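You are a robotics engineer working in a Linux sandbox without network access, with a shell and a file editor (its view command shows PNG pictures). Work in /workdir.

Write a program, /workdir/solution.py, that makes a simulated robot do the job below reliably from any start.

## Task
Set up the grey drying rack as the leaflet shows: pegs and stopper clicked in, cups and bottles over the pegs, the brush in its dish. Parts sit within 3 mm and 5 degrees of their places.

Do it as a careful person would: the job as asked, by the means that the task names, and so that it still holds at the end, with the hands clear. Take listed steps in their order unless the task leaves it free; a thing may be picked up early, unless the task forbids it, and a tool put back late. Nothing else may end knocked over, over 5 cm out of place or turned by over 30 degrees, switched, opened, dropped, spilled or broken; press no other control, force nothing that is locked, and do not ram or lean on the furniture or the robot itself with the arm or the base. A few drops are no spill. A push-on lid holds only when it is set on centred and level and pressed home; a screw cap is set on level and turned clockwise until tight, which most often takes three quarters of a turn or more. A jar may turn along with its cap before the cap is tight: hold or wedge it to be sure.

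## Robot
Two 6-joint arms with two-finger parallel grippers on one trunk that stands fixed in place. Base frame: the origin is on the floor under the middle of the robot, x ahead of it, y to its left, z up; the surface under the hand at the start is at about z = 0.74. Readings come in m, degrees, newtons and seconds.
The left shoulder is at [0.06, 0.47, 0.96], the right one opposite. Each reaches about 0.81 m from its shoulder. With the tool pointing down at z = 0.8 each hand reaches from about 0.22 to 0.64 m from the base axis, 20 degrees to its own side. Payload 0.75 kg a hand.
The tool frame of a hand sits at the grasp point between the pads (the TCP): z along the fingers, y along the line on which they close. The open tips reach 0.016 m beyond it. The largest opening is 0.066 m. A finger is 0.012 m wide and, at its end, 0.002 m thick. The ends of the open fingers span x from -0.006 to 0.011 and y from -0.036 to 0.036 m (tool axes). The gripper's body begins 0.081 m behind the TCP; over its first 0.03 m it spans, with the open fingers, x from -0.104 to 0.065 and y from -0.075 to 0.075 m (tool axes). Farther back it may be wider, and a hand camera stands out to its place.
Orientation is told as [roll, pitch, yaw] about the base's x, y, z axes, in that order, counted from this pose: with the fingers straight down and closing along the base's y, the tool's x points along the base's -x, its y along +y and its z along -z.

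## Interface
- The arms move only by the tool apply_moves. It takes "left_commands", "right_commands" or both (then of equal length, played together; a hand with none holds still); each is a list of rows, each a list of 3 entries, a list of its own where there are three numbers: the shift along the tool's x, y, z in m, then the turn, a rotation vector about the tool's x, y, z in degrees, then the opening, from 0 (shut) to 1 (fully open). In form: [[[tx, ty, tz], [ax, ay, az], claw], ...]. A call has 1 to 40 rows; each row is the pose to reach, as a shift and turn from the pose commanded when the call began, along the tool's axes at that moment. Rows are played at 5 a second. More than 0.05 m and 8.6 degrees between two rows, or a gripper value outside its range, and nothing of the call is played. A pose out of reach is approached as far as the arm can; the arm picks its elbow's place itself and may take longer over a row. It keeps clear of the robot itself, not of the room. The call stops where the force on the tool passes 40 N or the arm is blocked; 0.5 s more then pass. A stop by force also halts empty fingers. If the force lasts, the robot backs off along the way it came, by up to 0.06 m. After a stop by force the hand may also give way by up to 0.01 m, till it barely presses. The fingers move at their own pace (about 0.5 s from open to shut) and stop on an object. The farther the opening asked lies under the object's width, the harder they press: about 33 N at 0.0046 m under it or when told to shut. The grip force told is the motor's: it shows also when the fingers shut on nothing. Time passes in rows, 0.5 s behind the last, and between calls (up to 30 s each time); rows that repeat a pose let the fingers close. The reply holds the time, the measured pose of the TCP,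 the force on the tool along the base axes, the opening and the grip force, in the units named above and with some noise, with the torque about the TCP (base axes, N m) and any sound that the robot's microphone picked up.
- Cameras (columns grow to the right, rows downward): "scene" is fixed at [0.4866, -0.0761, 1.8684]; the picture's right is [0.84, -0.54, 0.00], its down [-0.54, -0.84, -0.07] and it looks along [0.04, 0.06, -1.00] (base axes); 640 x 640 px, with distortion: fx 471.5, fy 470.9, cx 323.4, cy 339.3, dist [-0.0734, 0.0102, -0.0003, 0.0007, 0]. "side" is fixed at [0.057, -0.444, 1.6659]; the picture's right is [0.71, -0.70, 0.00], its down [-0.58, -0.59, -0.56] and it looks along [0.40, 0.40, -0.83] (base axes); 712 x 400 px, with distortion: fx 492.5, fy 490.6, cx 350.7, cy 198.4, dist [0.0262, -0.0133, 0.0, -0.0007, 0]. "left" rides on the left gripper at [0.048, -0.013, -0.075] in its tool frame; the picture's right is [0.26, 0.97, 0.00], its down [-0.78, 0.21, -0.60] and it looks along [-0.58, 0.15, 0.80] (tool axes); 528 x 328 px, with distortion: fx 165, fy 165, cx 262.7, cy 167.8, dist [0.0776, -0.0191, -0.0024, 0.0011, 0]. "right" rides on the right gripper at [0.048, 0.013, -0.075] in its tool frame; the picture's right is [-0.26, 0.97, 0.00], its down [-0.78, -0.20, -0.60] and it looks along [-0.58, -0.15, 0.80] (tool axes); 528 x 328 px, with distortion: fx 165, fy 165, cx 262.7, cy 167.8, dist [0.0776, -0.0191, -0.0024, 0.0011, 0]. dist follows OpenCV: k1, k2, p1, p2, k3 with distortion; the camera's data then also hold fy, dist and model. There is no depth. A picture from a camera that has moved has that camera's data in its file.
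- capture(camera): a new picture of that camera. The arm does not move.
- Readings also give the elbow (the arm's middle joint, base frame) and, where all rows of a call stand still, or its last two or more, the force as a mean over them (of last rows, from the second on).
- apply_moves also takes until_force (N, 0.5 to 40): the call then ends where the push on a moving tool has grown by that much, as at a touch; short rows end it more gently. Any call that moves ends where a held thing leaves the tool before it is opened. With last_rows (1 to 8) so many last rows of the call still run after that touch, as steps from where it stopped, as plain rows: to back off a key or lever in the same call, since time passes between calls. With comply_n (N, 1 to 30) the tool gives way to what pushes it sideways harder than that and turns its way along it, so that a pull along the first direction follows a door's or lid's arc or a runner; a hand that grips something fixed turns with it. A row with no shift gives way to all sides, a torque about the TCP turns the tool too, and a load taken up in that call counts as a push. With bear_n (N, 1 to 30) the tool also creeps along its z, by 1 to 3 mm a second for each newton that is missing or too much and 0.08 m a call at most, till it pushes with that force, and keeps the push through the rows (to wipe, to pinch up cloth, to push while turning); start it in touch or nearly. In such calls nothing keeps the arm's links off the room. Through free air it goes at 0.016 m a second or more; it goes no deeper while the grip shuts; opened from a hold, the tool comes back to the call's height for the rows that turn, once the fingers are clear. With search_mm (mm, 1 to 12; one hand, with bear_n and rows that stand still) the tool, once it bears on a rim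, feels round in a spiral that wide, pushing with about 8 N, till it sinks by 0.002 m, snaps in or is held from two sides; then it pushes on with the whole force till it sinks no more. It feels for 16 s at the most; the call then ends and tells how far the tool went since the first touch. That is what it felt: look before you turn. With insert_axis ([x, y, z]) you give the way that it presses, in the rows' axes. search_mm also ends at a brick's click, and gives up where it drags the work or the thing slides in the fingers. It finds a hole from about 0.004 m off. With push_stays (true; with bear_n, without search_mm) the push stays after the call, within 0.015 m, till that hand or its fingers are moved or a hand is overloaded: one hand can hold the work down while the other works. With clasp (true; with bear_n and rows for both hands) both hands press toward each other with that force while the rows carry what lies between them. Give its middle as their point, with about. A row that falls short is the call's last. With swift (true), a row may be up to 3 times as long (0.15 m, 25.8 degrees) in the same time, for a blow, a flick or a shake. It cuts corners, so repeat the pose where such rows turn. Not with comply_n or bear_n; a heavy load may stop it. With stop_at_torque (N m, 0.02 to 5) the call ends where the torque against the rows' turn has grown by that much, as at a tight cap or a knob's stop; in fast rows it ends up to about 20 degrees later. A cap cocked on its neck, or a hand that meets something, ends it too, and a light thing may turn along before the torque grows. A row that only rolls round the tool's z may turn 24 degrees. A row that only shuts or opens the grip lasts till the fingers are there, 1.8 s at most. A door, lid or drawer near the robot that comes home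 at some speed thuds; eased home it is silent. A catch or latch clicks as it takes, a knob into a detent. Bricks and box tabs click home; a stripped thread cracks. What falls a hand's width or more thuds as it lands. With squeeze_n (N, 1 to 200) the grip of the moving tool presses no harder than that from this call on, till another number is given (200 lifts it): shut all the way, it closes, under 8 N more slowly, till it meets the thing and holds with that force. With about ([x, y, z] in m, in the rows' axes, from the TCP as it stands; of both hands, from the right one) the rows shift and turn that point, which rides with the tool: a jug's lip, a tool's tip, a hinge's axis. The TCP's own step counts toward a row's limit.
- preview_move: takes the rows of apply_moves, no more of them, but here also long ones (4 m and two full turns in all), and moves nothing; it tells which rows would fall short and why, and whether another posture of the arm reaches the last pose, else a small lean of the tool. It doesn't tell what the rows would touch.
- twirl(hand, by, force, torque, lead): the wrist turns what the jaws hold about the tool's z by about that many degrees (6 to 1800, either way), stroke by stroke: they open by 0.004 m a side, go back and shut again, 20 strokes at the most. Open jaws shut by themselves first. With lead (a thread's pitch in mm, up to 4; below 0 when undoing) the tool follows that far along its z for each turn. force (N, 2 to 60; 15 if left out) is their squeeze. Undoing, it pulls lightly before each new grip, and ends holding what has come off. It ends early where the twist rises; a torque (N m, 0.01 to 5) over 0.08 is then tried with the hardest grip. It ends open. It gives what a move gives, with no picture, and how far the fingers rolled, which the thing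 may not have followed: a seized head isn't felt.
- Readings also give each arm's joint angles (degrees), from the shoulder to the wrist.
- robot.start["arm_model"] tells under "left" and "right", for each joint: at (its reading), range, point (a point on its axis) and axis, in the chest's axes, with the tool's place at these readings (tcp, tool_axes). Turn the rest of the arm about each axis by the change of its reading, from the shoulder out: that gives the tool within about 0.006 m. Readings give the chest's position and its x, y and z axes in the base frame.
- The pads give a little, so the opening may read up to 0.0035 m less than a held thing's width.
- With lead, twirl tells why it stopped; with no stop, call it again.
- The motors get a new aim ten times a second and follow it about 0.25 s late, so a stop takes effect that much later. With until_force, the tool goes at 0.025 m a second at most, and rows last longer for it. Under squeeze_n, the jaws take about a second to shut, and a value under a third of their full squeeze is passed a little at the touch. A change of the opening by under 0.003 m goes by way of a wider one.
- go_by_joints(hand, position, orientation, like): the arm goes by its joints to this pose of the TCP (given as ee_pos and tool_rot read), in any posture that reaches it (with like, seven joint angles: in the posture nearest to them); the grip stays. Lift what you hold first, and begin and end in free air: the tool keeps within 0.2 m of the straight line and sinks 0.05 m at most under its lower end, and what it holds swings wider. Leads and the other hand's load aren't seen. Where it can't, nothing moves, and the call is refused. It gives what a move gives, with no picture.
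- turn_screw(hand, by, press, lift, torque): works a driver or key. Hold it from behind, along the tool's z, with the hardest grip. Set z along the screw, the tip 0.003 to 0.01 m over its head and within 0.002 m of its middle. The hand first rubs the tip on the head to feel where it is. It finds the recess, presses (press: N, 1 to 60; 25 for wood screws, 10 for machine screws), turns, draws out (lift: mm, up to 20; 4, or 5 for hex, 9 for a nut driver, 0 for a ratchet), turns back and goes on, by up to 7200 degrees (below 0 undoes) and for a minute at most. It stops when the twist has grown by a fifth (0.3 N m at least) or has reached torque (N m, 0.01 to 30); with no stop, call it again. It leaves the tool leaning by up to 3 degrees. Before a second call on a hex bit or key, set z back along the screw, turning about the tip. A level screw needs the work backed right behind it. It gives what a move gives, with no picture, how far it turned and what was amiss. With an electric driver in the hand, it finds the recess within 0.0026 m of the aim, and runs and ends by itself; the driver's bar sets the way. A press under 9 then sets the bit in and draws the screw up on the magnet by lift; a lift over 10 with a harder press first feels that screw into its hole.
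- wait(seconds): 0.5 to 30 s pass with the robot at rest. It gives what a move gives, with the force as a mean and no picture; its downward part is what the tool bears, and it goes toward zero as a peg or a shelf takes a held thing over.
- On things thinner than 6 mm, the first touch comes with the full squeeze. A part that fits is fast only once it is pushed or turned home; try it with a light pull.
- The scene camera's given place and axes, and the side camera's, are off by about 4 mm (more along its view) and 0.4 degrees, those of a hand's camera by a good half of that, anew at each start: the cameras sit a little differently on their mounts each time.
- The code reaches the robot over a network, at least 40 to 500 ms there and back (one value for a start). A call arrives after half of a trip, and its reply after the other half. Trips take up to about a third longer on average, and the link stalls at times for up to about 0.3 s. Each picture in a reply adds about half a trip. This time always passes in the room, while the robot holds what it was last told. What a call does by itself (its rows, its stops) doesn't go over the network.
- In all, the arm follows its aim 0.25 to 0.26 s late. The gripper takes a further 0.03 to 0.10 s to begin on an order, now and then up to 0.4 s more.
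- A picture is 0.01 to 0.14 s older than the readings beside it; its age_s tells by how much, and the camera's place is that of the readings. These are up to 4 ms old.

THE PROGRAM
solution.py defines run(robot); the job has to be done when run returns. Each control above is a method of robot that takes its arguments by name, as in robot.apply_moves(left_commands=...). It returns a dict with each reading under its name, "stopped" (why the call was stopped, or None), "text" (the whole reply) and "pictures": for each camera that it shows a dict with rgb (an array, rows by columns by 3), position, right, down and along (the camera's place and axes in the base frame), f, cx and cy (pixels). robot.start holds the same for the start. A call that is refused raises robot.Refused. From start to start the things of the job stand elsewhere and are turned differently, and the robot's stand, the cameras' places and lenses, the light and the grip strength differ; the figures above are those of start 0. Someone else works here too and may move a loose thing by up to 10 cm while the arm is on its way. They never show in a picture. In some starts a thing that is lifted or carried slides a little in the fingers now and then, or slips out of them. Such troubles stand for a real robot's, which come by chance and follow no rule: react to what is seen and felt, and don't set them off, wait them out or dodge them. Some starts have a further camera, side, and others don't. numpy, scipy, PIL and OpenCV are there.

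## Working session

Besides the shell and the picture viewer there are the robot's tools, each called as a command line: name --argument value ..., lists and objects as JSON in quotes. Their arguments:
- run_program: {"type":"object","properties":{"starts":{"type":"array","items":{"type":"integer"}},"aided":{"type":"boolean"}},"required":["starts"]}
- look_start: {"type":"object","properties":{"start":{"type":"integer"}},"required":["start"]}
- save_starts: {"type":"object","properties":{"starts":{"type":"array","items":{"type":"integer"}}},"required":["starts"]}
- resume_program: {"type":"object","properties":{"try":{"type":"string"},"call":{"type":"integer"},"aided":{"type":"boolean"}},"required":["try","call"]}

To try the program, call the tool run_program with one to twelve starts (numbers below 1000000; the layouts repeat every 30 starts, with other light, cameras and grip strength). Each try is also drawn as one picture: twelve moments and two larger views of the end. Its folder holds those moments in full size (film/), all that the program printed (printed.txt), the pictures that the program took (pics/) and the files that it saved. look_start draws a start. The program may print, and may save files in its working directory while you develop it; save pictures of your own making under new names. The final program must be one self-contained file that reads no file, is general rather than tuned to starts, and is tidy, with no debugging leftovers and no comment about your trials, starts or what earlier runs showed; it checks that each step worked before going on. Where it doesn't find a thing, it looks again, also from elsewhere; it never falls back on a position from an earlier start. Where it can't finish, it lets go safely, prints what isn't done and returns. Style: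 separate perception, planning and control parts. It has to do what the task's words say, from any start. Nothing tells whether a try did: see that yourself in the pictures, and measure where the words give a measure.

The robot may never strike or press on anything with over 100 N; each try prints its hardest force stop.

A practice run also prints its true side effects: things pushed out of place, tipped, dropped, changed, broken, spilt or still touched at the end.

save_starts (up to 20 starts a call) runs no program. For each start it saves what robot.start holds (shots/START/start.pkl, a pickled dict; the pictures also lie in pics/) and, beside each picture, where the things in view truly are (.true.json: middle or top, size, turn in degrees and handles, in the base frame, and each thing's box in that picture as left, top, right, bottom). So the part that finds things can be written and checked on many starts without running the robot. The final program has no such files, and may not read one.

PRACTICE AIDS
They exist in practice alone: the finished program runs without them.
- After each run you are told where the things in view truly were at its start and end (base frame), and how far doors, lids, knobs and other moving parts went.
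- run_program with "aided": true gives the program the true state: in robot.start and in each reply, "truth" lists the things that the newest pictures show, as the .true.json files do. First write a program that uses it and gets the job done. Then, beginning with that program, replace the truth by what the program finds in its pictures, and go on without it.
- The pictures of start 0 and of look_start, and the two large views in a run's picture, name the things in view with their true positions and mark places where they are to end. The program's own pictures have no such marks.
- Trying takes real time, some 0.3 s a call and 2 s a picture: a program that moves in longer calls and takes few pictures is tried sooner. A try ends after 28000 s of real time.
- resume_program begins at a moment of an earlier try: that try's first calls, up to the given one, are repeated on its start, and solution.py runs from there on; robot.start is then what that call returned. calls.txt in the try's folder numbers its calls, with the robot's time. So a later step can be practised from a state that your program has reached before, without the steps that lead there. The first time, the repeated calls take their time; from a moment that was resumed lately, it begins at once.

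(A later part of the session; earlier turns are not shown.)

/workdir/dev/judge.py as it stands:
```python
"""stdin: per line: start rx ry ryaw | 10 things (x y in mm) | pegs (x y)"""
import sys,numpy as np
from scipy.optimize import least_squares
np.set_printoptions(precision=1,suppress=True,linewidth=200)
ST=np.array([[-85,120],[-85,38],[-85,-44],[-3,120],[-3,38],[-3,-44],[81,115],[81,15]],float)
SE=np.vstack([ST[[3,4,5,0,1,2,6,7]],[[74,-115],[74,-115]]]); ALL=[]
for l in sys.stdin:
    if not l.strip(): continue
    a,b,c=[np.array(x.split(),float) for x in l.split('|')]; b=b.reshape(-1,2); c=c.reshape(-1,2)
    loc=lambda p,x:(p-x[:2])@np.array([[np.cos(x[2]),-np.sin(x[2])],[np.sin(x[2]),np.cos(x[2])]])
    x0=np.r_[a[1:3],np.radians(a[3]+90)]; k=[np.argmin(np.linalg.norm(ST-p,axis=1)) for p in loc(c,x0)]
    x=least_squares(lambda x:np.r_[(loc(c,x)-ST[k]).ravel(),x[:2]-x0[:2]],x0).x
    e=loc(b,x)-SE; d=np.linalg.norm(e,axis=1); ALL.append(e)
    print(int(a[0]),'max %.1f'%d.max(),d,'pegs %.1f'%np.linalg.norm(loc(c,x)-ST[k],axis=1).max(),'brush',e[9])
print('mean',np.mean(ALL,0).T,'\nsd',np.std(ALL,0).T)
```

View /workdir/tmp/m.png

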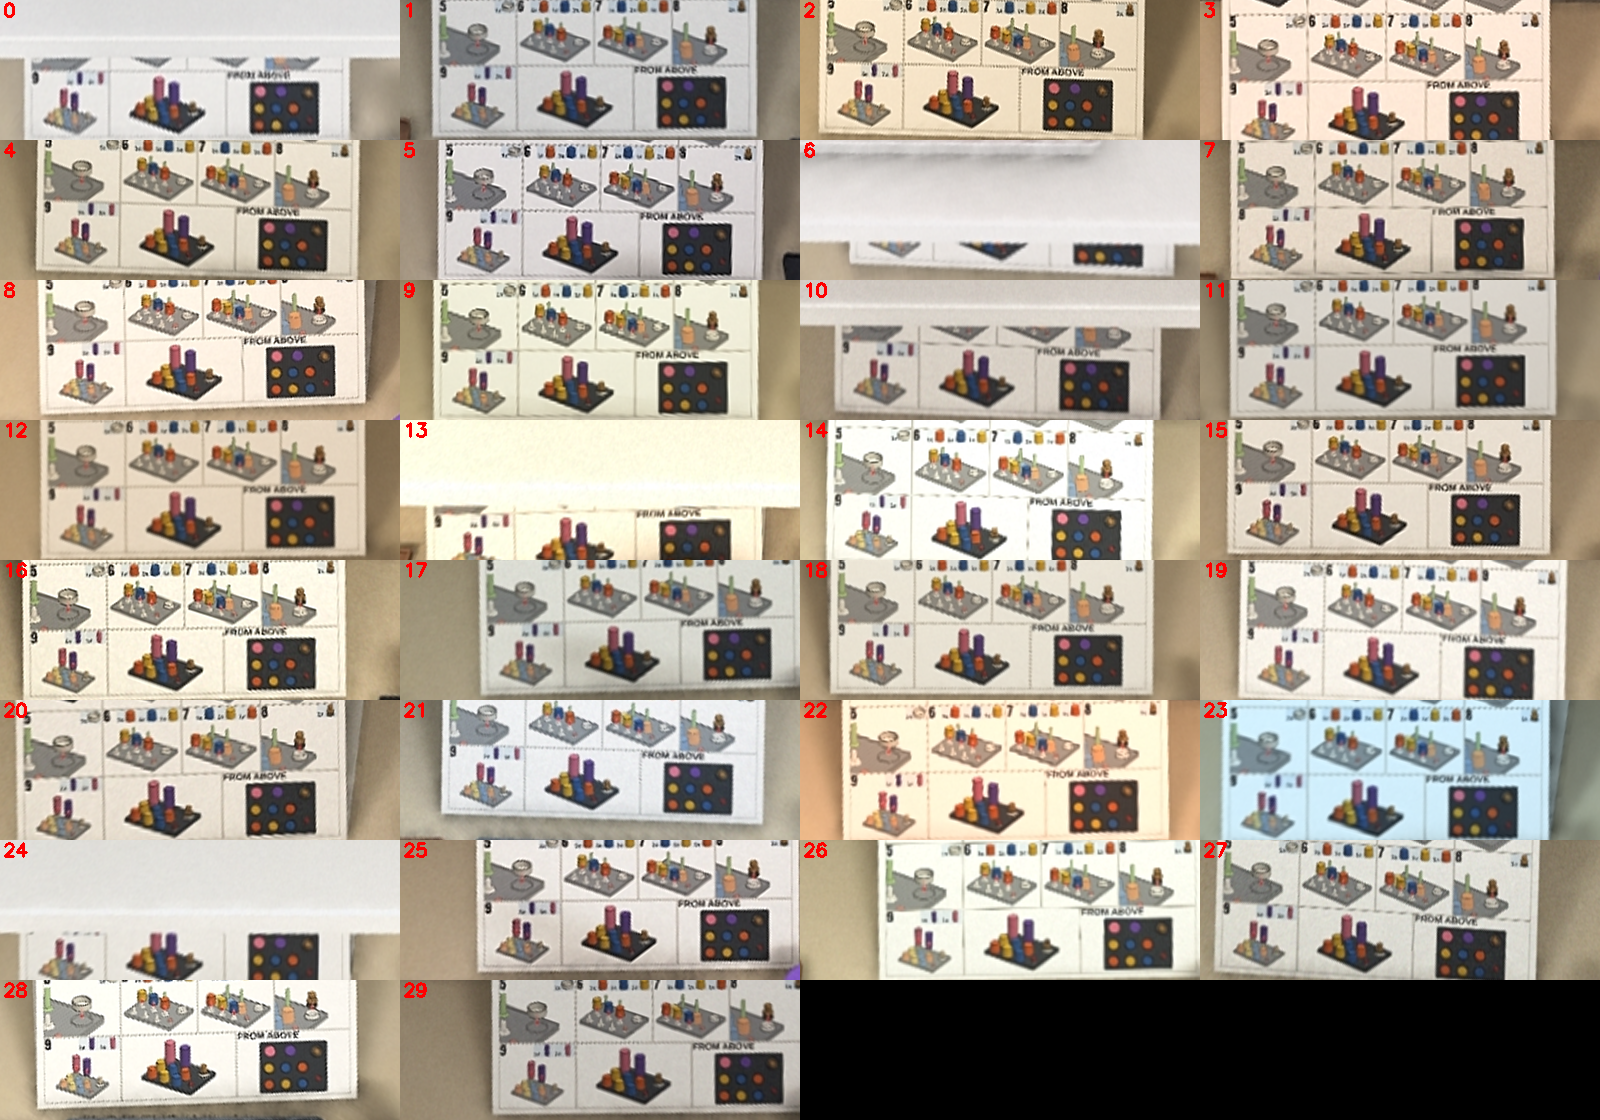

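run_program --starts '[430,431,432,433,434,435,436,437,438,439,440,441]'

```text
start 430: the program ran to its end; ended at 1000 s after 563 calls; force stops 0; side effects: none; picture: runs/025_start430/film.png
truly, at the start (base frame, m): grey drying rack middle [0.533, 0.0, 0.753], turned -93.0 degrees; yellow espresso cup middle [0.45, -0.358, 0.772], turned -90.0 degrees; blue espresso cup middle [0.45, -0.441, 0.772], turned -90.0 degrees; orange espresso cup middle [0.449, -0.275, 0.772], turned -90.0 degrees; orange espresso cup middle [0.535, -0.275, 0.772], turned -90.0 degrees; yellow espresso cup middle [0.536, -0.358, 0.772], turned -90.0 degrees; blue espresso cup middle [0.536, -0.441, 0.772], turned -90.0 degrees; pink drinking bottle middle [0.658, -0.417, 0.814], turned -90.0 degrees; purple drinking bottle middle [0.658, -0.297, 0.814], turned -90.0 degrees; white brush dish middle [0.59, 0.257, 0.756], turned -90.0 degrees; round pot brush middle [0.585, 0.402, 0.777], turned -90.0 degrees; short white peg middle [0.435, 0.41, 0.766], turned -90.0 degrees; short white peg middle [0.435, 0.332, 0.766], turned -90.0 degrees; short white peg middle [0.435, 0.254, 0.766], turned -90.0 degrees; short white peg middle [0.507, 0.41, 0.766], turned -90.0 degrees; short white peg middle [0.507, 0.332, 0.766], turned -90.0 degrees
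truly, at the end (base frame, m): grey drying rack middle [0.395, 0.003, 0.753], turned -87.0 degrees; yellow espresso cup middle [0.385, 0.123, 0.782], turned -89.0 degrees; blue espresso cup middle [0.39, 0.04, 0.782], turned -37.0 degrees; orange espresso cup middle [0.395, -0.041, 0.782], turned -64.0 degrees; orange espresso cup middle [0.304, 0.117, 0.782], turned -75.0 degrees; yellow espresso cup middle [0.309, 0.036, 0.782], turned -69.0 degrees; blue espresso cup middle [0.312, -0.047, 0.782], turned -34.0 degrees; pink drinking bottle middle [0.469, 0.122, 0.824], turned -24.0 degrees; purple drinking bottle middle [0.475, 0.022, 0.824], turned -56.0 degrees; white brush dish middle [0.476, -0.108, 0.766], turned -154.0 degrees; round pot brush middle [0.476, -0.108, 0.791], turned -168.0 degrees; short white peg middle [0.395, -0.041, 0.776], turned -132.0 degrees; short white peg middle [0.313, -0.046, 0.776], turned -131.0 degrees; short white peg middle [0.39, 0.041, 0.776], turned -113.0 degrees; short white peg middle [0.308, 0.036, 0.776], turned -143.0 degrees; short white peg middle [0.304, 0.118, 0.776], turned -130.0 degrees

start 431: the program ran to its end; ended at 893 s after 552 calls; force stops 0; side effects: none; picture: runs/025_start431/film.png
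truly, at the start (base frame, m): grey drying rack middle [0.522, 0.008, 0.753], turned -90.0 degrees; yellow espresso cup middle [0.416, -0.32, 0.772], turned -91.0 degrees; blue espresso cup middle [0.414, -0.403, 0.772], turned -91.0 degrees; orange espresso cup middle [0.418, -0.237, 0.772], turned -91.0 degrees; orange espresso cup middle [0.504, -0.239, 0.772], turned -91.0 degrees; yellow espresso cup middle [0.502, -0.322, 0.772], turned -91.0 degrees; blue espresso cup middle [0.5, -0.405, 0.772], turned -91.0 degrees; pink drinking bottle middle [0.623, -0.384, 0.814], turned -91.0 degrees; purple drinking bottle middle [0.625, -0.264, 0.814], turned -91.0 degrees; white brush dish middle [0.616, 0.3, 0.756], turned -86.0 degrees; round pot brush middle [0.602, 0.444, 0.777], turned -86.0 degrees; short white peg middle [0.451, 0.443, 0.766], turned -86.0 degrees; short white peg middle [0.456, 0.365, 0.766], turned -86.0 degrees; short white peg middle [0.461, 0.287, 0.766], turned -86.0 degrees; short white peg middle [0.523, 0.447, 0.766], turned -86.0 degrees; short white peg middle [0.528, 0.369, 0.766], turned -86.0 degrees
truly, at the end (base frame, m): grey drying rack middle [0.401, 0.009, 0.753], turned -86.0 degrees; yellow espresso cup middle [0.39, 0.127, 0.782], turned -83.0 degrees; blue espresso cup middle [0.396, 0.046, 0.782], turned -44.0 degrees; orange espresso cup middle [0.402, -0.036, 0.782], turned -72.0 degrees; orange espresso cup middle [0.309, 0.122, 0.782], turned -82.0 degrees; yellow espresso cup middle [0.314, 0.04, 0.782], turned -76.0 degrees; blue espresso cup middle [0.32, -0.042, 0.782], turned -41.0 degrees; pink drinking bottle middle [0.475, 0.128, 0.824], turned -15.0 degrees; purple drinking bottle middle [0.481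, 0.028, 0.824], turned -61.0 degrees; white brush dish middle [0.483, -0.102, 0.766], turned -154.0 degrees; round pot brush middle [0.484, -0.101, 0.791], turned -175.0 degrees; short white peg middle [0.32, -0.041, 0.776], turned -135.0 degrees; short white peg middle [0.396, 0.046, 0.777], turned -115.0 degrees; short white peg middle [0.391, 0.128, 0.776], turned -120.0 degrees; short white peg middle [0.309, 0.123, 0.776], turned -116.0 degrees; tall green peg middle [0.482, 0.029, 0.801], turned -120.0 degrees

start 432: the program ran to its end; ended at 1134 s after 580 calls; force stops 0; side effects: none; picture: runs/025_start432/film.png
truly, at the start (base frame, m): grey drying rack middle [0.537, 0.009, 0.753], turned -85.0 degrees; yellow espresso cup middle [0.42, -0.314, 0.772], turned -90.0 degrees; blue espresso cup middle [0.42, -0.397, 0.772], turned -90.0 degrees; orange espresso cup middle [0.42, -0.231, 0.772], turned -90.0 degrees; orange espresso cup middle [0.506, -0.231, 0.772], turned -90.0 degrees; yellow espresso cup middle [0.506, -0.314, 0.772], turned -90.0 degrees; blue espresso cup middle [0.506, -0.397, 0.772], turned -90.0 degrees; pink drinking bottle middle [0.628, -0.373, 0.814], turned -90.0 degrees; purple drinking bottle middle [0.628, -0.253, 0.814], turned -90.0 degrees; white brush dish middle [0.59, 0.257, 0.756], turned -90.0 degrees; round pot brush middle [0.585, 0.402, 0.777], turned -90.0 degrees; short white peg middle [0.435, 0.41, 0.766], turned -90.0 degrees; short white peg middle [0.435, 0.332, 0.766], turned -90.0 degrees; short white peg middle [0.435, 0.254, 0.766], turned -90.0 degrees; short white peg middle [0.507, 0.41, 0.766], turned -90.0 degrees; short white peg middle [0.507, 0.332, 0.766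], turned -90.0 degrees
truly, at the end (base frame, m): grey drying rack middle [0.39, 0.003, 0.753], turned -85.0 degrees; yellow espresso cup middle [0.378, 0.123, 0.782], turned -81.0 degrees; blue espresso cup middle [0.384, 0.041, 0.782], turned -44.0 degrees; orange espresso cup middle [0.392, -0.04, 0.782], turned -71.0 degrees; orange espresso cup middle [0.295, 0.117, 0.782], turned -65.0 degrees; yellow espresso cup middle [0.304, 0.035, 0.782], turned -75.0 degrees; blue espresso cup middle [0.31, -0.047, 0.782], turned -40.0 degrees; pink drinking bottle middle [0.462, 0.125, 0.824], turned -14.0 degrees; purple drinking bottle middle [0.469, 0.025, 0.824], turned -59.0 degrees; white brush dish middle [0.474, -0.105, 0.766], turned -153.0 degrees; round pot brush middle [0.475, -0.105, 0.791], turned -172.0 degrees; short white peg middle [0.391, -0.04, 0.777], turned -143.0 degrees; short white peg middle [0.384, 0.041, 0.776], turned -122.0 degrees; short white peg middle [0.31, -0.047, 0.777], turned -118.0 degrees; short white peg middle [0.296, 0.117, 0.777], turned -138.0 degrees; short white peg middle [0.303, 0.034, 0.776], turned -139.0 degrees

start 433: the program ran to its end; ended at 968 s after 581 calls; force stops 0; side effects: none; picture: runs/025_start433/film.png
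truly, at the start (base frame, m): grey drying rack middle [0.558, 0.001, 0.753], turned -89.0 degrees; yellow espresso cup middle [0.419, -0.337, 0.772], turned -91.0 degrees; blue espresso cup middle [0.417, -0.42, 0.772], turned -91.0 degrees; orange espresso cup middle [0.421, -0.254, 0.772], turned -91.0 degrees; orange espresso cup middle [0.506, -0.256, 0.772], turned -91.0 degrees; yellow espresso cup middle [0.505, -0.339, 0.772], turned -91.0 degrees; blue espresso cup middle [0.503, -0.422, 0.772], turned -91.0 degrees; pink drinking bottle middle [0.626, -0.401, 0.814], turned -91.0 degrees; purple drinking bottle middle [0.628, -0.281, 0.814], turned -91.0 degrees; white brush dish middle [0.627, 0.293, 0.756], turned -89.0 degrees; round pot brush middle [0.62, 0.438, 0.777], turned -89.0 degrees; short white peg middle [0.47, 0.445, 0.766], turned -89.0 degrees; short white peg middle [0.471, 0.367, 0.766], turned -89.0 degrees; short white peg middle [0.472, 0.289, 0.766], turned -89.0 degrees; short white peg middle [0.542, 0.446, 0.766], turned -89.0 degrees; short white peg middle [0.543, 0.368, 0.766], turned -89.0 degrees
truly, at the end (base frame, m): grey drying rack middle [0.404, 0.007, 0.753], turned -86.0 degrees; yellow espresso cup middle [0.395, 0.127, 0.782], turned -80.0 degrees; blue espresso cup middle [0.4, 0.045, 0.782], turned -42.0 degrees; orange espresso cup middle [0.405, -0.036, 0.782], turned -70.0 degrees; orange espresso cup middle [0.313, 0.12, 0.782], turned -79.0 degrees; yellow espresso cup middle [0.318, 0.039, 0.782], turned -77.0 degrees; blue espresso cup middle [0.323, -0.042, 0.782], turned -42.0 degrees; pink drinking bottle middle [0.48, 0.128, 0.824], turned -80.0 degrees; purple drinking bottle middle [0.484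, 0.028, 0.824], turned -60.0 degrees; white brush dish middle [0.487, -0.103, 0.766], turned -155.0 degrees; round pot brush middle [0.487, -0.103, 0.791], turned -173.0 degrees; short white peg middle [0.405, -0.037, 0.776], turned -145.0 degrees; short white peg middle [0.323, -0.043, 0.777], turned -138.0 degrees; short white peg middle [0.399, 0.045, 0.777], turned -117.0 degrees; short white peg middle [0.318, 0.039, 0.776], turned -144.0 degrees; short white peg middle [0.394, 0.127, 0.776], turned -123.0 degrees

start 434: the program ran to its end; ended at 973 s after 569 calls; force stops 0; side effects: none; picture: runs/025_start434/film.png
truly, at the start (base frame, m): grey drying rack middle [0.52, 0.014, 0.753], turned -92.0 degrees; yellow espresso cup middle [0.424, -0.321, 0.772], turned -95.0 degrees; blue espresso cup middle [0.416, -0.404, 0.772], turned -95.0 degrees; orange espresso cup middle [0.431, -0.238, 0.772], turned -95.0 degrees; orange espresso cup middle [0.517, -0.246, 0.772], turned -95.0 degrees; yellow espresso cup middle [0.51, -0.329, 0.772], turned -95.0 degrees; blue espresso cup middle [0.502, -0.411, 0.772], turned -95.0 degrees; pink drinking bottle middle [0.626, -0.399, 0.814], turned -95.0 degrees; purple drinking bottle middle [0.636, -0.28, 0.814], turned -95.0 degrees; white brush dish middle [0.59, 0.257, 0.756], turned -90.0 degrees; round pot brush middle [0.585, 0.402, 0.777], turned -90.0 degrees; short white peg middle [0.435, 0.41, 0.766], turned -90.0 degrees; short white peg middle [0.435, 0.332, 0.766], turned -90.0 degrees; short white peg middle [0.435, 0.254, 0.766], turned -90.0 degrees; short white peg middle [0.507, 0.41, 0.766], turned -90.0 degrees; short white peg middle [0.507, 0.332, 0.766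], turned -90.0 degrees
truly, at the end (base frame, m): grey drying rack middle [0.382, -0.001, 0.753], turned -86.0 degrees; yellow espresso cup middle [0.372, 0.118, 0.782], turned -85.0 degrees; blue espresso cup middle [0.377, 0.037, 0.782], turned -48.0 degrees; orange espresso cup middle [0.383, -0.045, 0.782], turned -74.0 degrees; orange espresso cup middle [0.29, 0.113, 0.782], turned -68.0 degrees; yellow espresso cup middle [0.295, 0.031, 0.782], turned -78.0 degrees; blue espresso cup middle [0.301, -0.051, 0.782], turned -43.0 degrees; pink drinking bottle middle [0.457, 0.12, 0.824], turned -16.0 degrees; purple drinking bottle middle [0.462, 0.018, 0.824], turned -63.0 degrees; white brush dish middle [0.464, -0.112, 0.766], turned -154.0 degrees; round pot brush middle [0.465, -0.111, 0.791], turned -170.0 degrees; short white peg middle [0.383, -0.045, 0.776], turned -138.0 degrees; short white peg middle [0.301, -0.05, 0.776], turned -132.0 degrees; short white peg middle [0.378, 0.037, 0.776], turned -114.0 degrees; short white peg middle [0.296, 0.031, 0.776], turned -144.0 degrees; short white peg middle [0.373, 0.118, 0.776], turned -122.0 degrees
Trying again, because the brush is not where it was.

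start 435: the program ran to its end; ended at 1031 s after 596 calls; force stops 0; side effects: none; picture: runs/025_start435/film.png
truly, at the start (base frame, m): grey drying rack middle [0.557, 0.016, 0.753], turned -93.0 degrees; yellow espresso cup middle [0.421, -0.343, 0.772], turned -88.0 degrees; blue espresso cup middle [0.423, -0.426, 0.772], turned -88.0 degrees; orange espresso cup middle [0.419, -0.26, 0.772], turned -88.0 degrees; orange espresso cup middle [0.505, -0.257, 0.772], turned -88.0 degrees; yellow espresso cup middle [0.507, -0.34, 0.772], turned -88.0 degrees; blue espresso cup middle [0.509, -0.423, 0.772], turned -88.0 degrees; pink drinking bottle middle [0.631, -0.397, 0.814], turned -88.0 degrees; purple drinking bottle middle [0.627, -0.277, 0.814], turned -88.0 degrees; white brush dish middle [0.59, 0.257, 0.756], turned -90.0 degrees; round pot brush middle [0.585, 0.402, 0.777], turned -90.0 degrees; short white peg middle [0.435, 0.41, 0.766], turned -90.0 degrees; short white peg middle [0.435, 0.332, 0.766], turned -90.0 degrees; short white peg middle [0.435, 0.254, 0.766], turned -90.0 degrees; short white peg middle [0.507, 0.41, 0.766], turned -90.0 degrees; short white peg middle [0.507, 0.332, 0.766], turned -90.0 degrees
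truly, at the end (base frame, m): grey drying rack middle [0.39, 0.003, 0.753], turned -86.0 degrees; yellow espresso cup middle [0.38, 0.123, 0.782], turned -91.0 degrees; blue espresso cup middle [0.385, 0.041, 0.782], turned -41.0 degrees; orange espresso cup middle [0.391, -0.041, 0.782], turned -67.0 degrees; orange espresso cup middle [0.298, 0.118, 0.782], turned -76.0 degrees; yellow espresso cup middle [0.303, 0.035, 0.782], turned -70.0 degrees; blue espresso cup middle [0.308, -0.047, 0.782], turned -36.0 degrees; pink drinking bottle middle [0.463, 0.124, 0.824], turned -70.0 degrees; purple drinking bottle middle [0.47, 0.025, 0.824], turned -57.0 degrees; white brush dish middle [0.474, -0.105, 0.766], turned -154.0 degrees; round pot brush middle [0.474, -0.106, 0.791], turned -172.0 degrees; short white peg middle [0.391, -0.041, 0.776], turned -138.0 degrees; short white peg middle [0.31, -0.047, 0.776], turned -136.0 degrees; short white peg middle [0.385, 0.042, 0.777], turned -113.0 degrees; short white peg middle [0.303, 0.035, 0.776], turned -144.0 degrees; short white peg middle [0.379, 0.123, 0.777], turned -122.0 degrees

start 436: the program ran to its end; ended at 921 s after 557 calls; force stops 0; side effects: none; picture: runs/025_start436/film.png
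truly, at the start (base frame, m): grey drying rack middle [0.533, 0.009, 0.753], turned -96.0 degrees; yellow espresso cup middle [0.463, -0.347, 0.772], turned -92.0 degrees; blue espresso cup middle [0.46, -0.43, 0.772], turned -92.0 degrees; orange espresso cup middle [0.466, -0.264, 0.772], turned -92.0 degrees; orange espresso cup middle [0.552, -0.267, 0.772], turned -92.0 degrees; yellow espresso cup middle [0.549, -0.35, 0.772], turned -92.0 degrees; blue espresso cup middle [0.546, -0.433, 0.772], turned -92.0 degrees; pink drinking bottle middle [0.669, -0.414, 0.814], turned -92.0 degrees; purple drinking bottle middle [0.673, -0.294, 0.814], turned -92.0 degrees; white brush dish middle [0.595, 0.273, 0.756], turned -89.0 degrees; round pot brush middle [0.588, 0.418, 0.777], turned -89.0 degrees; short white peg middle [0.438, 0.424, 0.766], turned -89.0 degrees; short white peg middle [0.439, 0.346, 0.766], turned -89.0 degrees; short white peg middle [0.44, 0.268, 0.766], turned -89.0 degrees; short white peg middle [0.51, 0.425, 0.766], turned -89.0 degrees; short white peg middle [0.511, 0.347, 0.766], turned -89.0 degrees
truly, at the end (base frame, m): grey drying rack middle [0.38, 0.007, 0.753], turned -86.0 degrees; yellow espresso cup middle [0.372, 0.127, 0.782], turned -91.0 degrees; blue espresso cup middle [0.376, 0.046, 0.782], turned -39.0 degrees; orange espresso cup middle [0.381, -0.037, 0.782], turned -67.0 degrees; orange espresso cup middle [0.288, 0.122, 0.782], turned -75.0 degrees; yellow espresso cup middle [0.294, 0.041, 0.782], turned -70.0 degrees; blue espresso cup middle [0.299, -0.042, 0.782], turned -36.0 degrees; pink drinking bottle middle [0.455, 0.127, 0.824], turned -26.0 degrees; purple drinking bottle middle [0.46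, 0.028, 0.824], turned -57.0 degrees; white brush dish middle [0.463, -0.102, 0.766], turned -154.0 degrees; round pot brush middle [0.462, -0.102, 0.791], turned -168.0 degrees; short white peg middle [0.381, -0.037, 0.776], turned -138.0 degrees; short white peg middle [0.299, -0.042, 0.777], turned -136.0 degrees; short white peg middle [0.376, 0.046, 0.777], turned -110.0 degrees; short white peg middle [0.294, 0.04, 0.776], turned -146.0 degrees; short white peg middle [0.371, 0.127, 0.776], turned -118.0 degrees

start 437: the program ran to its end; ended at 916 s after 583 calls; force stops 0; side effects: none; picture: runs/025_start437/film.png
truly, at the start (base frame, m): grey drying rack middle [0.561, 0.01, 0.753], turned -90.0 degrees; yellow espresso cup middle [0.429, -0.308, 0.772], turned -98.0 degrees; blue espresso cup middle [0.418, -0.39, 0.772], turned -98.0 degrees; orange espresso cup middle [0.44, -0.225, 0.772], turned -98.0 degrees; orange espresso cup middle [0.526, -0.237, 0.772], turned -98.0 degrees; yellow espresso cup middle [0.514, -0.319, 0.772], turned -98.0 degrees; blue espresso cup middle [0.503, -0.402, 0.772], turned -98.0 degrees; pink drinking bottle middle [0.627, -0.395, 0.814], turned -98.0 degrees; purple drinking bottle middle [0.643, -0.276, 0.814], turned -98.0 degrees; white brush dish middle [0.588, 0.245, 0.756], turned -92.0 degrees; round pot brush middle [0.586, 0.39, 0.777], turned -92.0 degrees; short white peg middle [0.437, 0.402, 0.766], turned -92.0 degrees; short white peg middle [0.435, 0.324, 0.766], turned -92.0 degrees; short white peg middle [0.433, 0.246, 0.766], turned -92.0 degrees; short white peg middle [0.509, 0.401, 0.766], turned -92.0 degrees; short white peg middle [0.507, 0.323,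 0.766], turned -92.0 degrees
truly, at the end (base frame, m): grey drying rack middle [0.386, 0.005, 0.753], turned -86.0 degrees; yellow espresso cup middle [0.374, 0.124, 0.782], turned -86.0 degrees; blue espresso cup middle [0.381, 0.044, 0.782], turned -53.0 degrees; orange espresso cup middle [0.388, -0.039, 0.782], turned -75.0 degrees; orange espresso cup middle [0.293, 0.119, 0.782], turned -72.0 degrees; yellow espresso cup middle [0.298, 0.037, 0.782], turned -82.0 degrees; blue espresso cup middle [0.304, -0.045, 0.782], turned -47.0 degrees; pink drinking bottle middle [0.459, 0.126, 0.824], turned -79.0 degrees; purple drinking bottle middle [0.466, 0.026, 0.824], turned -62.0 degrees; white brush dish middle [0.47, -0.103, 0.766], turned -154.0 degrees; round pot brush middle [0.47, -0.103, 0.791], turned -169.0 degrees; short white peg middle [0.381, 0.043, 0.776], turned -133.0 degrees; short white peg middle [0.305, -0.045, 0.776], turned -135.0 degrees; short white peg middle [0.387, -0.038, 0.776], turned -118.0 degrees; short white peg middle [0.293, 0.118, 0.776], turned -139.0 degrees; short white peg middle [0.374, 0.125, 0.776], turned -121.0 degrees

start 438: the program ran to its end; ended at 1050 s after 581 calls; force stops 0; side effects: none; picture: runs/025_start438/film.png
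truly, at the start (base frame, m): grey drying rack middle [0.532, 0.008, 0.753], turned -95.0 degrees; yellow espresso cup middle [0.439, -0.32, 0.772], turned -92.0 degrees; blue espresso cup middle [0.436, -0.403, 0.772], turned -92.0 degrees; orange espresso cup middle [0.443, -0.237, 0.772], turned -92.0 degrees; orange espresso cup middle [0.528, -0.241, 0.772], turned -92.0 degrees; yellow espresso cup middle [0.525, -0.324, 0.772], turned -92.0 degrees; blue espresso cup middle [0.522, -0.407, 0.772], turned -92.0 degrees; pink drinking bottle middle [0.645, -0.388, 0.814], turned -92.0 degrees; purple drinking bottle middle [0.649, -0.269, 0.814], turned -92.0 degrees; white brush dish middle [0.59, 0.257, 0.756], turned -90.0 degrees; round pot brush middle [0.585, 0.402, 0.777], turned -90.0 degrees; short white peg middle [0.435, 0.41, 0.766], turned -90.0 degrees; short white peg middle [0.435, 0.332, 0.766], turned -90.0 degrees; short white peg middle [0.435, 0.254, 0.766], turned -90.0 degrees; short white peg middle [0.507, 0.41, 0.766], turned -90.0 degrees; short white peg middle [0.507, 0.332, 0.766], turned -90.0 degrees
truly, at the end (base frame, m): grey drying rack middle [0.389, 0.003, 0.753], turned -86.0 degrees; yellow espresso cup middle [0.38, 0.123, 0.782], turned -82.0 degrees; blue espresso cup middle [0.385, 0.041, 0.782], turned -44.0 degrees; orange espresso cup middle [0.39, -0.04, 0.782], turned -71.0 degrees; orange espresso cup middle [0.297, 0.118, 0.782], turned -80.0 degrees; yellow espresso cup middle [0.303, 0.036, 0.782], turned -75.0 degrees; blue espresso cup middle [0.307, -0.046, 0.782], turned -40.0 degrees; pink drinking bottle middle [0.463, 0.124, 0.824], turned -30.0 degrees; purple drinking bottle middle [0.469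, 0.024, 0.824], turned -61.0 degrees; white brush dish middle [0.471, -0.106, 0.766], turned -155.0 degrees; round pot brush middle [0.472, -0.107, 0.791], turned -169.0 degrees; short white peg middle [0.39, -0.04, 0.777], turned -135.0 degrees; short white peg middle [0.309, -0.046, 0.776], turned -134.0 degrees; short white peg middle [0.385, 0.041, 0.776], turned -113.0 degrees; short white peg middle [0.303, 0.036, 0.776], turned -141.0 degrees; short white peg middle [0.38, 0.123, 0.776], turned -120.0 degrees

start 439: the program ran to its end; ended at 984 s after 586 calls; force stops 0; side effects: none; picture: runs/025_start439/film.png
truly, at the start (base frame, m): grey drying rack middle [0.545, 0.024, 0.753], turned -90.0 degrees; yellow espresso cup middle [0.431, -0.349, 0.772], turned -93.0 degrees; blue espresso cup middle [0.427, -0.432, 0.772], turned -93.0 degrees; orange espresso cup middle [0.436, -0.266, 0.772], turned -93.0 degrees; orange espresso cup middle [0.522, -0.271, 0.772], turned -93.0 degrees; yellow espresso cup middle [0.517, -0.354, 0.772], turned -93.0 degrees; blue espresso cup middle [0.513, -0.436, 0.772], turned -93.0 degrees; pink drinking bottle middle [0.636, -0.42, 0.814], turned -93.0 degrees; purple drinking bottle middle [0.642, -0.3, 0.814], turned -93.0 degrees; white brush dish middle [0.59, 0.257, 0.756], turned -90.0 degrees; round pot brush middle [0.585, 0.402, 0.777], turned -90.0 degrees; short white peg middle [0.435, 0.41, 0.766], turned -90.0 degrees; short white peg middle [0.435, 0.332, 0.766], turned -90.0 degrees; short white peg middle [0.435, 0.254, 0.766], turned -90.0 degrees; short white peg middle [0.507, 0.41, 0.766], turned -90.0 degrees; short white peg middle [0.507, 0.332, 0.766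], turned -90.0 degrees
truly, at the end (base frame, m): grey drying rack middle [0.39, 0.004, 0.753], turned -85.0 degrees; yellow espresso cup middle [0.379, 0.123, 0.782], turned -82.0 degrees; blue espresso cup middle [0.385, 0.042, 0.782], turned -40.0 degrees; orange espresso cup middle [0.392, -0.04, 0.782], turned -69.0 degrees; orange espresso cup middle [0.296, 0.116, 0.782], turned -78.0 degrees; yellow espresso cup middle [0.303, 0.034, 0.782], turned -72.0 degrees; blue espresso cup middle [0.31, -0.047, 0.782], turned -39.0 degrees; pink drinking bottle middle [0.463, 0.126, 0.824], turned -72.0 degrees; purple drinking bottle middle [0.469, 0.025, 0.824], turned -58.0 degrees; white brush dish middle [0.474, -0.105, 0.766], turned -153.0 degrees; round pot brush middle [0.474, -0.106, 0.791], turned -165.0 degrees; short white peg middle [0.385, 0.042, 0.776], turned -133.0 degrees; short white peg middle [0.31, -0.047, 0.776], turned -138.0 degrees; short white peg middle [0.392, -0.04, 0.776], turned -118.0 degrees; short white peg middle [0.297, 0.117, 0.776], turned -141.0 degrees; short white peg middle [0.379, 0.124, 0.776], turned -123.0 degrees

start 440: the program ran to its end; ended at 1135 s after 616 calls; force stops 0; side effects: none; picture: runs/025_start440/film.png
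truly, at the start (base frame, m): grey drying rack middle [0.529, 0.006, 0.753], turned -86.0 degrees; yellow espresso cup middle [0.435, -0.339, 0.772], turned -95.0 degrees; blue espresso cup middle [0.427, -0.422, 0.772], turned -95.0 degrees; orange espresso cup middle [0.443, -0.257, 0.772], turned -95.0 degrees; orange espresso cup middle [0.528, -0.265, 0.772], turned -95.0 degrees; yellow espresso cup middle [0.52, -0.347, 0.772], turned -95.0 degrees; blue espresso cup middle [0.513, -0.43, 0.772], turned -95.0 degrees; pink drinking bottle middle [0.636, -0.419, 0.814], turned -95.0 degrees; purple drinking bottle middle [0.648, -0.299, 0.814], turned -95.0 degrees; white brush dish middle [0.59, 0.257, 0.756], turned -90.0 degrees; round pot brush middle [0.585, 0.402, 0.777], turned -90.0 degrees; short white peg middle [0.435, 0.41, 0.766], turned -90.0 degrees; short white peg middle [0.435, 0.332, 0.766], turned -90.0 degrees; short white peg middle [0.435, 0.254, 0.766], turned -90.0 degrees; short white peg middle [0.507, 0.41, 0.766], turned -90.0 degrees; short white peg middle [0.507, 0.332, 0.766], turned -90.0 degrees
truly, at the end (base frame, m): grey drying rack middle [0.395, 0.004, 0.753], turned -86.0 degrees; yellow espresso cup middle [0.384, 0.123, 0.782], turned -82.0 degrees; blue espresso cup middle [0.391, 0.041, 0.782], turned -44.0 degrees; orange espresso cup middle [0.395, -0.04, 0.782], turned -19.0 degrees; orange espresso cup middle [0.302, 0.116, 0.782], turned -81.0 degrees; yellow espresso cup middle [0.308, 0.036, 0.782], turned -80.0 degrees; blue espresso cup middle [0.314, -0.045, 0.782], turned -41.0 degrees; pink drinking bottle middle [0.469, 0.124, 0.824], turned -15.0 degrees; purple drinking bottle middle [0.476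, 0.025, 0.824], turned -61.0 degrees; white brush dish middle [0.478, -0.106, 0.766], turned -157.0 degrees; round pot brush middle [0.478, -0.105, 0.791], turned -169.0 degrees; short white peg middle [0.314, -0.045, 0.777], turned -143.0 degrees; short white peg middle [0.39, 0.042, 0.777], turned -120.0 degrees; short white peg middle [0.396, -0.039, 0.777], turned -117.0 degrees; short white peg middle [0.302, 0.118, 0.776], turned -141.0 degrees; short white peg middle [0.384, 0.124, 0.776], turned -120.0 degrees
Trying again, because the right arm has stopped (stopped in row 8 (right hand): the held thing left the tool; the commanded pose is now the measured one).
Trying again, because the right arm has stopped (stopped in row 8 (right hand): the held thing left the tool; the commanded pose is now the measured one).

start 441: the program ran to its end; ended at 1112 s after 727 calls; force stops 0; side effects: none; picture: runs/025_start441/film.png
truly, at the start (base frame, m): grey drying rack middle [0.568, 0.01, 0.753], turned -93.0 degrees; yellow espresso cup middle [0.425, -0.334, 0.772], turned -93.0 degrees; blue espresso cup middle [0.42, -0.417, 0.772], turned -93.0 degrees; orange espresso cup middle [0.43, -0.251, 0.772], turned -93.0 degrees; orange espresso cup middle [0.515, -0.256, 0.772], turned -93.0 degrees; yellow espresso cup middle [0.511, -0.339, 0.772], turned -93.0 degrees; blue espresso cup middle [0.506, -0.422, 0.772], turned -93.0 degrees; pink drinking bottle middle [0.629, -0.406, 0.814], turned -93.0 degrees; purple drinking bottle middle [0.636, -0.286, 0.814], turned -93.0 degrees; white brush dish middle [0.597, 0.255, 0.756], turned -90.0 degrees; round pot brush middle [0.591, 0.4, 0.777], turned -90.0 degrees;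 short white peg middle [0.441, 0.407, 0.766], turned -90.0 degrees; short white peg middle [0.441, 0.329, 0.766], turned -90.0 degrees; short white peg middle [0.442, 0.251, 0.766], turned -90.0 degrees; short white peg middle [0.513, 0.407, 0.766], turned -90.0 degrees; short white peg middle [0.513, 0.329, 0.766], turned -90.0 degrees
truly, at the end (base frame, m): grey drying rack middle [0.393, 0.002, 0.753], turned -86.0 degrees; yellow espresso cup middle [0.381, 0.122, 0.782], turned -82.0 degrees; blue espresso cup middle [0.388, 0.041, 0.782], turned -44.0 degrees; orange espresso cup middle [0.394, -0.042, 0.782], turned 115.0 degrees; orange espresso cup middle [0.301, 0.116, 0.782], turned -80.0 degrees; yellow espresso cup middle [0.306, 0.034, 0.782], turned -81.0 degrees; blue espresso cup middle [0.312, -0.048, 0.782], turned -41.0 degrees; pink drinking bottle middle [0.467, 0.124, 0.824], turned -74.0 degrees; purple drinking bottle middle [0.473, 0.022, 0.824], turned -60.0 degrees; white brush dish middle [0.476, -0.107, 0.766], turned -157.0 degrees; round pot brush middle [0.476, -0.107, 0.791], turned -169.0 degrees; short white peg middle [0.394, -0.044, 0.778], turned -137.0 degrees; short white peg middle [0.388, 0.04, 0.776], turned -122.0 degrees; short white peg middle [0.313, -0.048, 0.776], turned -122.0 degrees; short white peg middle [0.306, 0.034, 0.776], turned -143.0 degrees; short white peg middle [0.382, 0.122, 0.776], turned -123.0 degrees
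Trying again, because the right arm has stopped (stopped in row 12 (right hand): the held thing left the tool; the commanded pose is now the measured one).
Trying again, because the orange cup is not on its place.
```

```bash
cd /workdir; python dev/judge.py <<'E'
430 395 3 -87|385 123 390 40 395 -41 304 117 309 36 312 -47 469 122 475 22 476 -108 476 -108|395 -41 313 -46 390 41 308 36 304 118
431 401 9 -86|390 127 396 46 402 -36 309 122 314 40 320 -42 475 128 481 28 483 -102 484 -101|320 -41 396 46 391 128 309 123 482 29
432 390 3 -85|378 123 384 41 392 -40 295 117 304 35 310 -47 462 125 469 25 474 -105 475 -105|391 -40 384 41 310 -47 296 117 303 34
433 404 7 -86|395 127 400 45 405 -36 313 120 318 39 323 -42 480 128 484 28 487 -103 487 -103|405 -37 323 -43 399 45 318 39 394 127
434 382 -1 -86|372 118 377 37 383 -45 290 113 295 31 301 -51 457 120 462 18 464 -112 465 -111|383 -45 301 -50 378 37 296 31 373 118
435 390 3 -86|380 123 385 41 391 -41 298 118 303 35 308 -47 463 124 470 25 474 -105 474 -106|391 -41 310 -47 385 42 303 35 379 123
436 380 7 -86|372 127 376 46 381 -37 288 122 294 41 299 -42 455 127 460 28 463 -102 462 -102|381 -37 299 -42 376 46 294 40 371 127
437 386 5 -86|374 124 381 44 388 -39 293 119 298 37 304 -45 459 126 466 26 470 -103 470 -103|381 43 305 -45 387 -38 293 118 374 125
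438 389 3 -86|380 123 385 41 390 -40 297 118 303 36 307 -46 463 124 469 24 471 -106 472 -107|390 -40 309 -46 385 41 303 36 380 123
439 390 4 -85|379 123 385 42 392 -40 296 116 303 34 310 -47 463 126 469 25 474 -105 474 -106|385 42 310 -47 392 -40 297 117 379 124
440 395 4 -86|384 123 391 41 395 -40 302 116 308 36 314 -45 469 124 476 25 478 -106 478 -105|314 -45 390 42 396 -39 302 118 384 124
441 393 2 -86|381 122 388 41 394 -42 301 116 306 34 312 -48 467 124 473 22 476 -107 476 -107|394 -44 388 40 313 -48 306 34 382 122
E
cat dev/pegs.py; cat runs/025_start441/printed.txt; ls runs/025_start441; head -c 1500 runs/025_start441/calls.txt; grep -n -i -E "stop|left the tool" runs/025_start441/calls.txt | cut -c1-200 | head
```

```text
430 max 1.5 [0.6 0.8 0.2 1.1 0.7 1.5 0.7 0.7 0.5 0.5] pegs 0.4 brush [ 0.2 -0.4]
431 max 1.4 [1.4 0.4 0.7 0.8 1.1 1.2 0.7 1.  0.7 1. ] pegs 0.5 brush [1.  0.2]
432 max 1.4 [0.3 0.5 1.  1.2 1.4 0.7 0.2 1.  0.4 1.4] pegs 0.7 brush [ 1.4 -0.1]
433 max 2.3 [1.4 0.8 1.  1.5 0.6 0.6 2.3 0.8 0.6 0.6] pegs 0.6 brush [ 0.5 -0.4]
434 max 1.4 [0.8 0.8 0.4 1.  1.1 0.7 1.4 1.3 0.6 1.1] pegs 0.6 brush [1.1 0.3]
435 max 1.7 [1.3 0.2 0.4 1.7 0.2 1.4 0.3 0.6 1.  0.8] pegs 0.9 brush [ 0.7 -0.4]
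436 max 1.4 [1.3 0.9 0.4 0.9 0.9 0.3 0.1 1.2 1.4 0.9] pegs 0.9 brush [0.2 0.9]
437 max 1.2 [0.9 1.  1.1 0.7 0.9 1.2 0.7 0.6 1.  1. ] pegs 0.7 brush [0.9 0.5]
438 max 1.2 [0.3 0.2 0.7 0.8 0.  1.2 1.1 1.2 0.8 0.7] pegs 0.8 brush [ 0.6 -0.4]
439 max 1.7 [0.7 0.2 0.4 1.3 1.3 0.6 0.9 1.7 0.4 1.4] pegs 0.6 brush [-0.1 -1.4]
440 max 2.2 [1.  1.7 0.8 2.2 0.4 0.4 1.4 0.8 1.2 0.4] pegs 0.6 brush [ 0.4 -0.2]
441 max 1.8 [1.2 1.4 0.2 1.  0.4 0.2 1.8 0.8 0.5 0.5] pegs 1.8 brush [0.2 0.5]
mean [[ 0.1  0.1  0.3 -0.1 -0.  -0.3  0.3 -0.6  0.3  0.6]
 [-0.2  0.1  0.1 -0.2 -0.1 -0.2  0.2 -0.2 -0.1 -0.1]] 
sd [[0.8 0.5 0.4 0.8 0.6 0.7 0.7 0.6 0.4 0.4]
 [0.6 0.7 0.5 0.9 0.6 0.6 0.8 0.6 0.6 0.6]]
"""For each try of a run: the right hand's picture that shows most of the pegs and the stopper, just after the dish is set."""
import sys,glob,cv2,numpy as np
ims=[]
for d in sorted(glob.glob('/workdir/runs/%s_start*'%sys.argv[1]),key=lambda d:int(d.split('start')[1])):
    fs=sorted(glob.glob(d+'/pics/*_right.png'),key=lambda f:int(f.split('/')[-1].split('_')[0]))
    best=None
    for f in fs:
        if int(f.split('/')[-1].split('_')[0])<300: continue
        im=cv2.imread(f); h,s,v=np.moveaxis(cv2.cvtColor(im,cv2.COLOR_BGR2HSV).astype(int),-1,0)
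        green=((h>36)&(h<55)&(s>110)&(v>50)).sum(); red=(((h<4)|(h>176))&(s>160)&(v>70)).sum(); yel=((h>21)&(h<31)&(s>170)&(v>110)).sum()
        sc=min(green,900)*min(red,500)*(yel<1500)*(red<2500)
        if best is None or sc>best[0]: best=(sc,f,im)
    im=best[2][::-1,::-1].copy(); cv2.putText(im,d.split('start')[1]+' '+best[1].split('/')[-1][:3],(5,18),0,0.6,(0,255,255),2); ims.append(im)
while len(ims)%3: ims.append(np.zeros_like(ims[0]))
cv2.imwrite('/workdir/tmp/m.png',np.vstack([np.hstack(ims[i:i+3]) for i in range(0,len(ims),3)]))
Trying again, because the right arm has stopped (stopped in row 12 (right hand): the held thing left the tool; the commanded pose is now the measured one).
Trying again, because the orange cup is not on its place.
calls.txt
film
film.png
pics
printed.txt
solution.py
1 1.9 s go_by_joints
2 3.7 s go_by_joints
3 3.7 s capture
4 4.0 s capture
5 7.5 s apply_moves
6 7.5 s capture
7 11.2 s apply_moves
8 11.2 s capture
9 14.4 s apply_moves
10 14.4 s capture
11 17.7 s apply_moves
12 17.8 s capture
13 20.9 s apply_moves
14 20.9 s capture
15 23.4 s apply_moves
16 23.5 s capture
17 26.4 s apply_moves
18 26.5 s capture
19 29.8 s apply_moves
20 29.8 s capture
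21 32.8 s apply_moves
22 32.9 s capture
23 38.2 s apply_moves
24 38.3 s capture
25 40.7 s apply_moves
26 40.8 s capture
27 44.4 s apply_moves
28 44.5 s capture
29 47.2 s apply_moves
30 47.2 s capture
31 50.4 s apply_moves
32 50.4 s capture
33 53.5 s apply_moves
34 53.6 s capture
35 56.1 s apply_moves
36 56.1 s capture
37 59.1 s apply_moves
38 59.1 s capture
39 62.4 s apply_moves
40 62.5 s capture
41 65.4 s apply_moves
42 65.5 s capture
43 70.8 s apply_moves
44 70.9 s capture
45 71.2 s capture
46 77.2 s apply_moves
47 77.2 s capture
48 78.2 s apply_moves
49 80.4 s apply_moves
50 80.5 s capture
51 81.5 s apply_moves
52 83.1 s apply_moves
53 84.3 s apply_moves
54 89.9 s apply_moves
55 89.9 s capture
56 92.7 s apply_moves
57 93.8 s apply_moves
58 95.4 s apply_moves
59 95.5 s capture
60 101.6 s apply_moves
61 106.4 s apply_moves
62 106.5 s capture
63 107.5 s apply_moves
64 109.6 s apply_moves
65 109.7 s capture
66 110.7 s apply_moves
67 111.9 s apply_moves
68 113.0 s apply_moves
69 116.0 s apply_moves
70 117.5 s apply_moves
71 118.9 s apply_moves
72 121.9 s apply_moves
73 122.0 s capture
74 123.6 s ca
```

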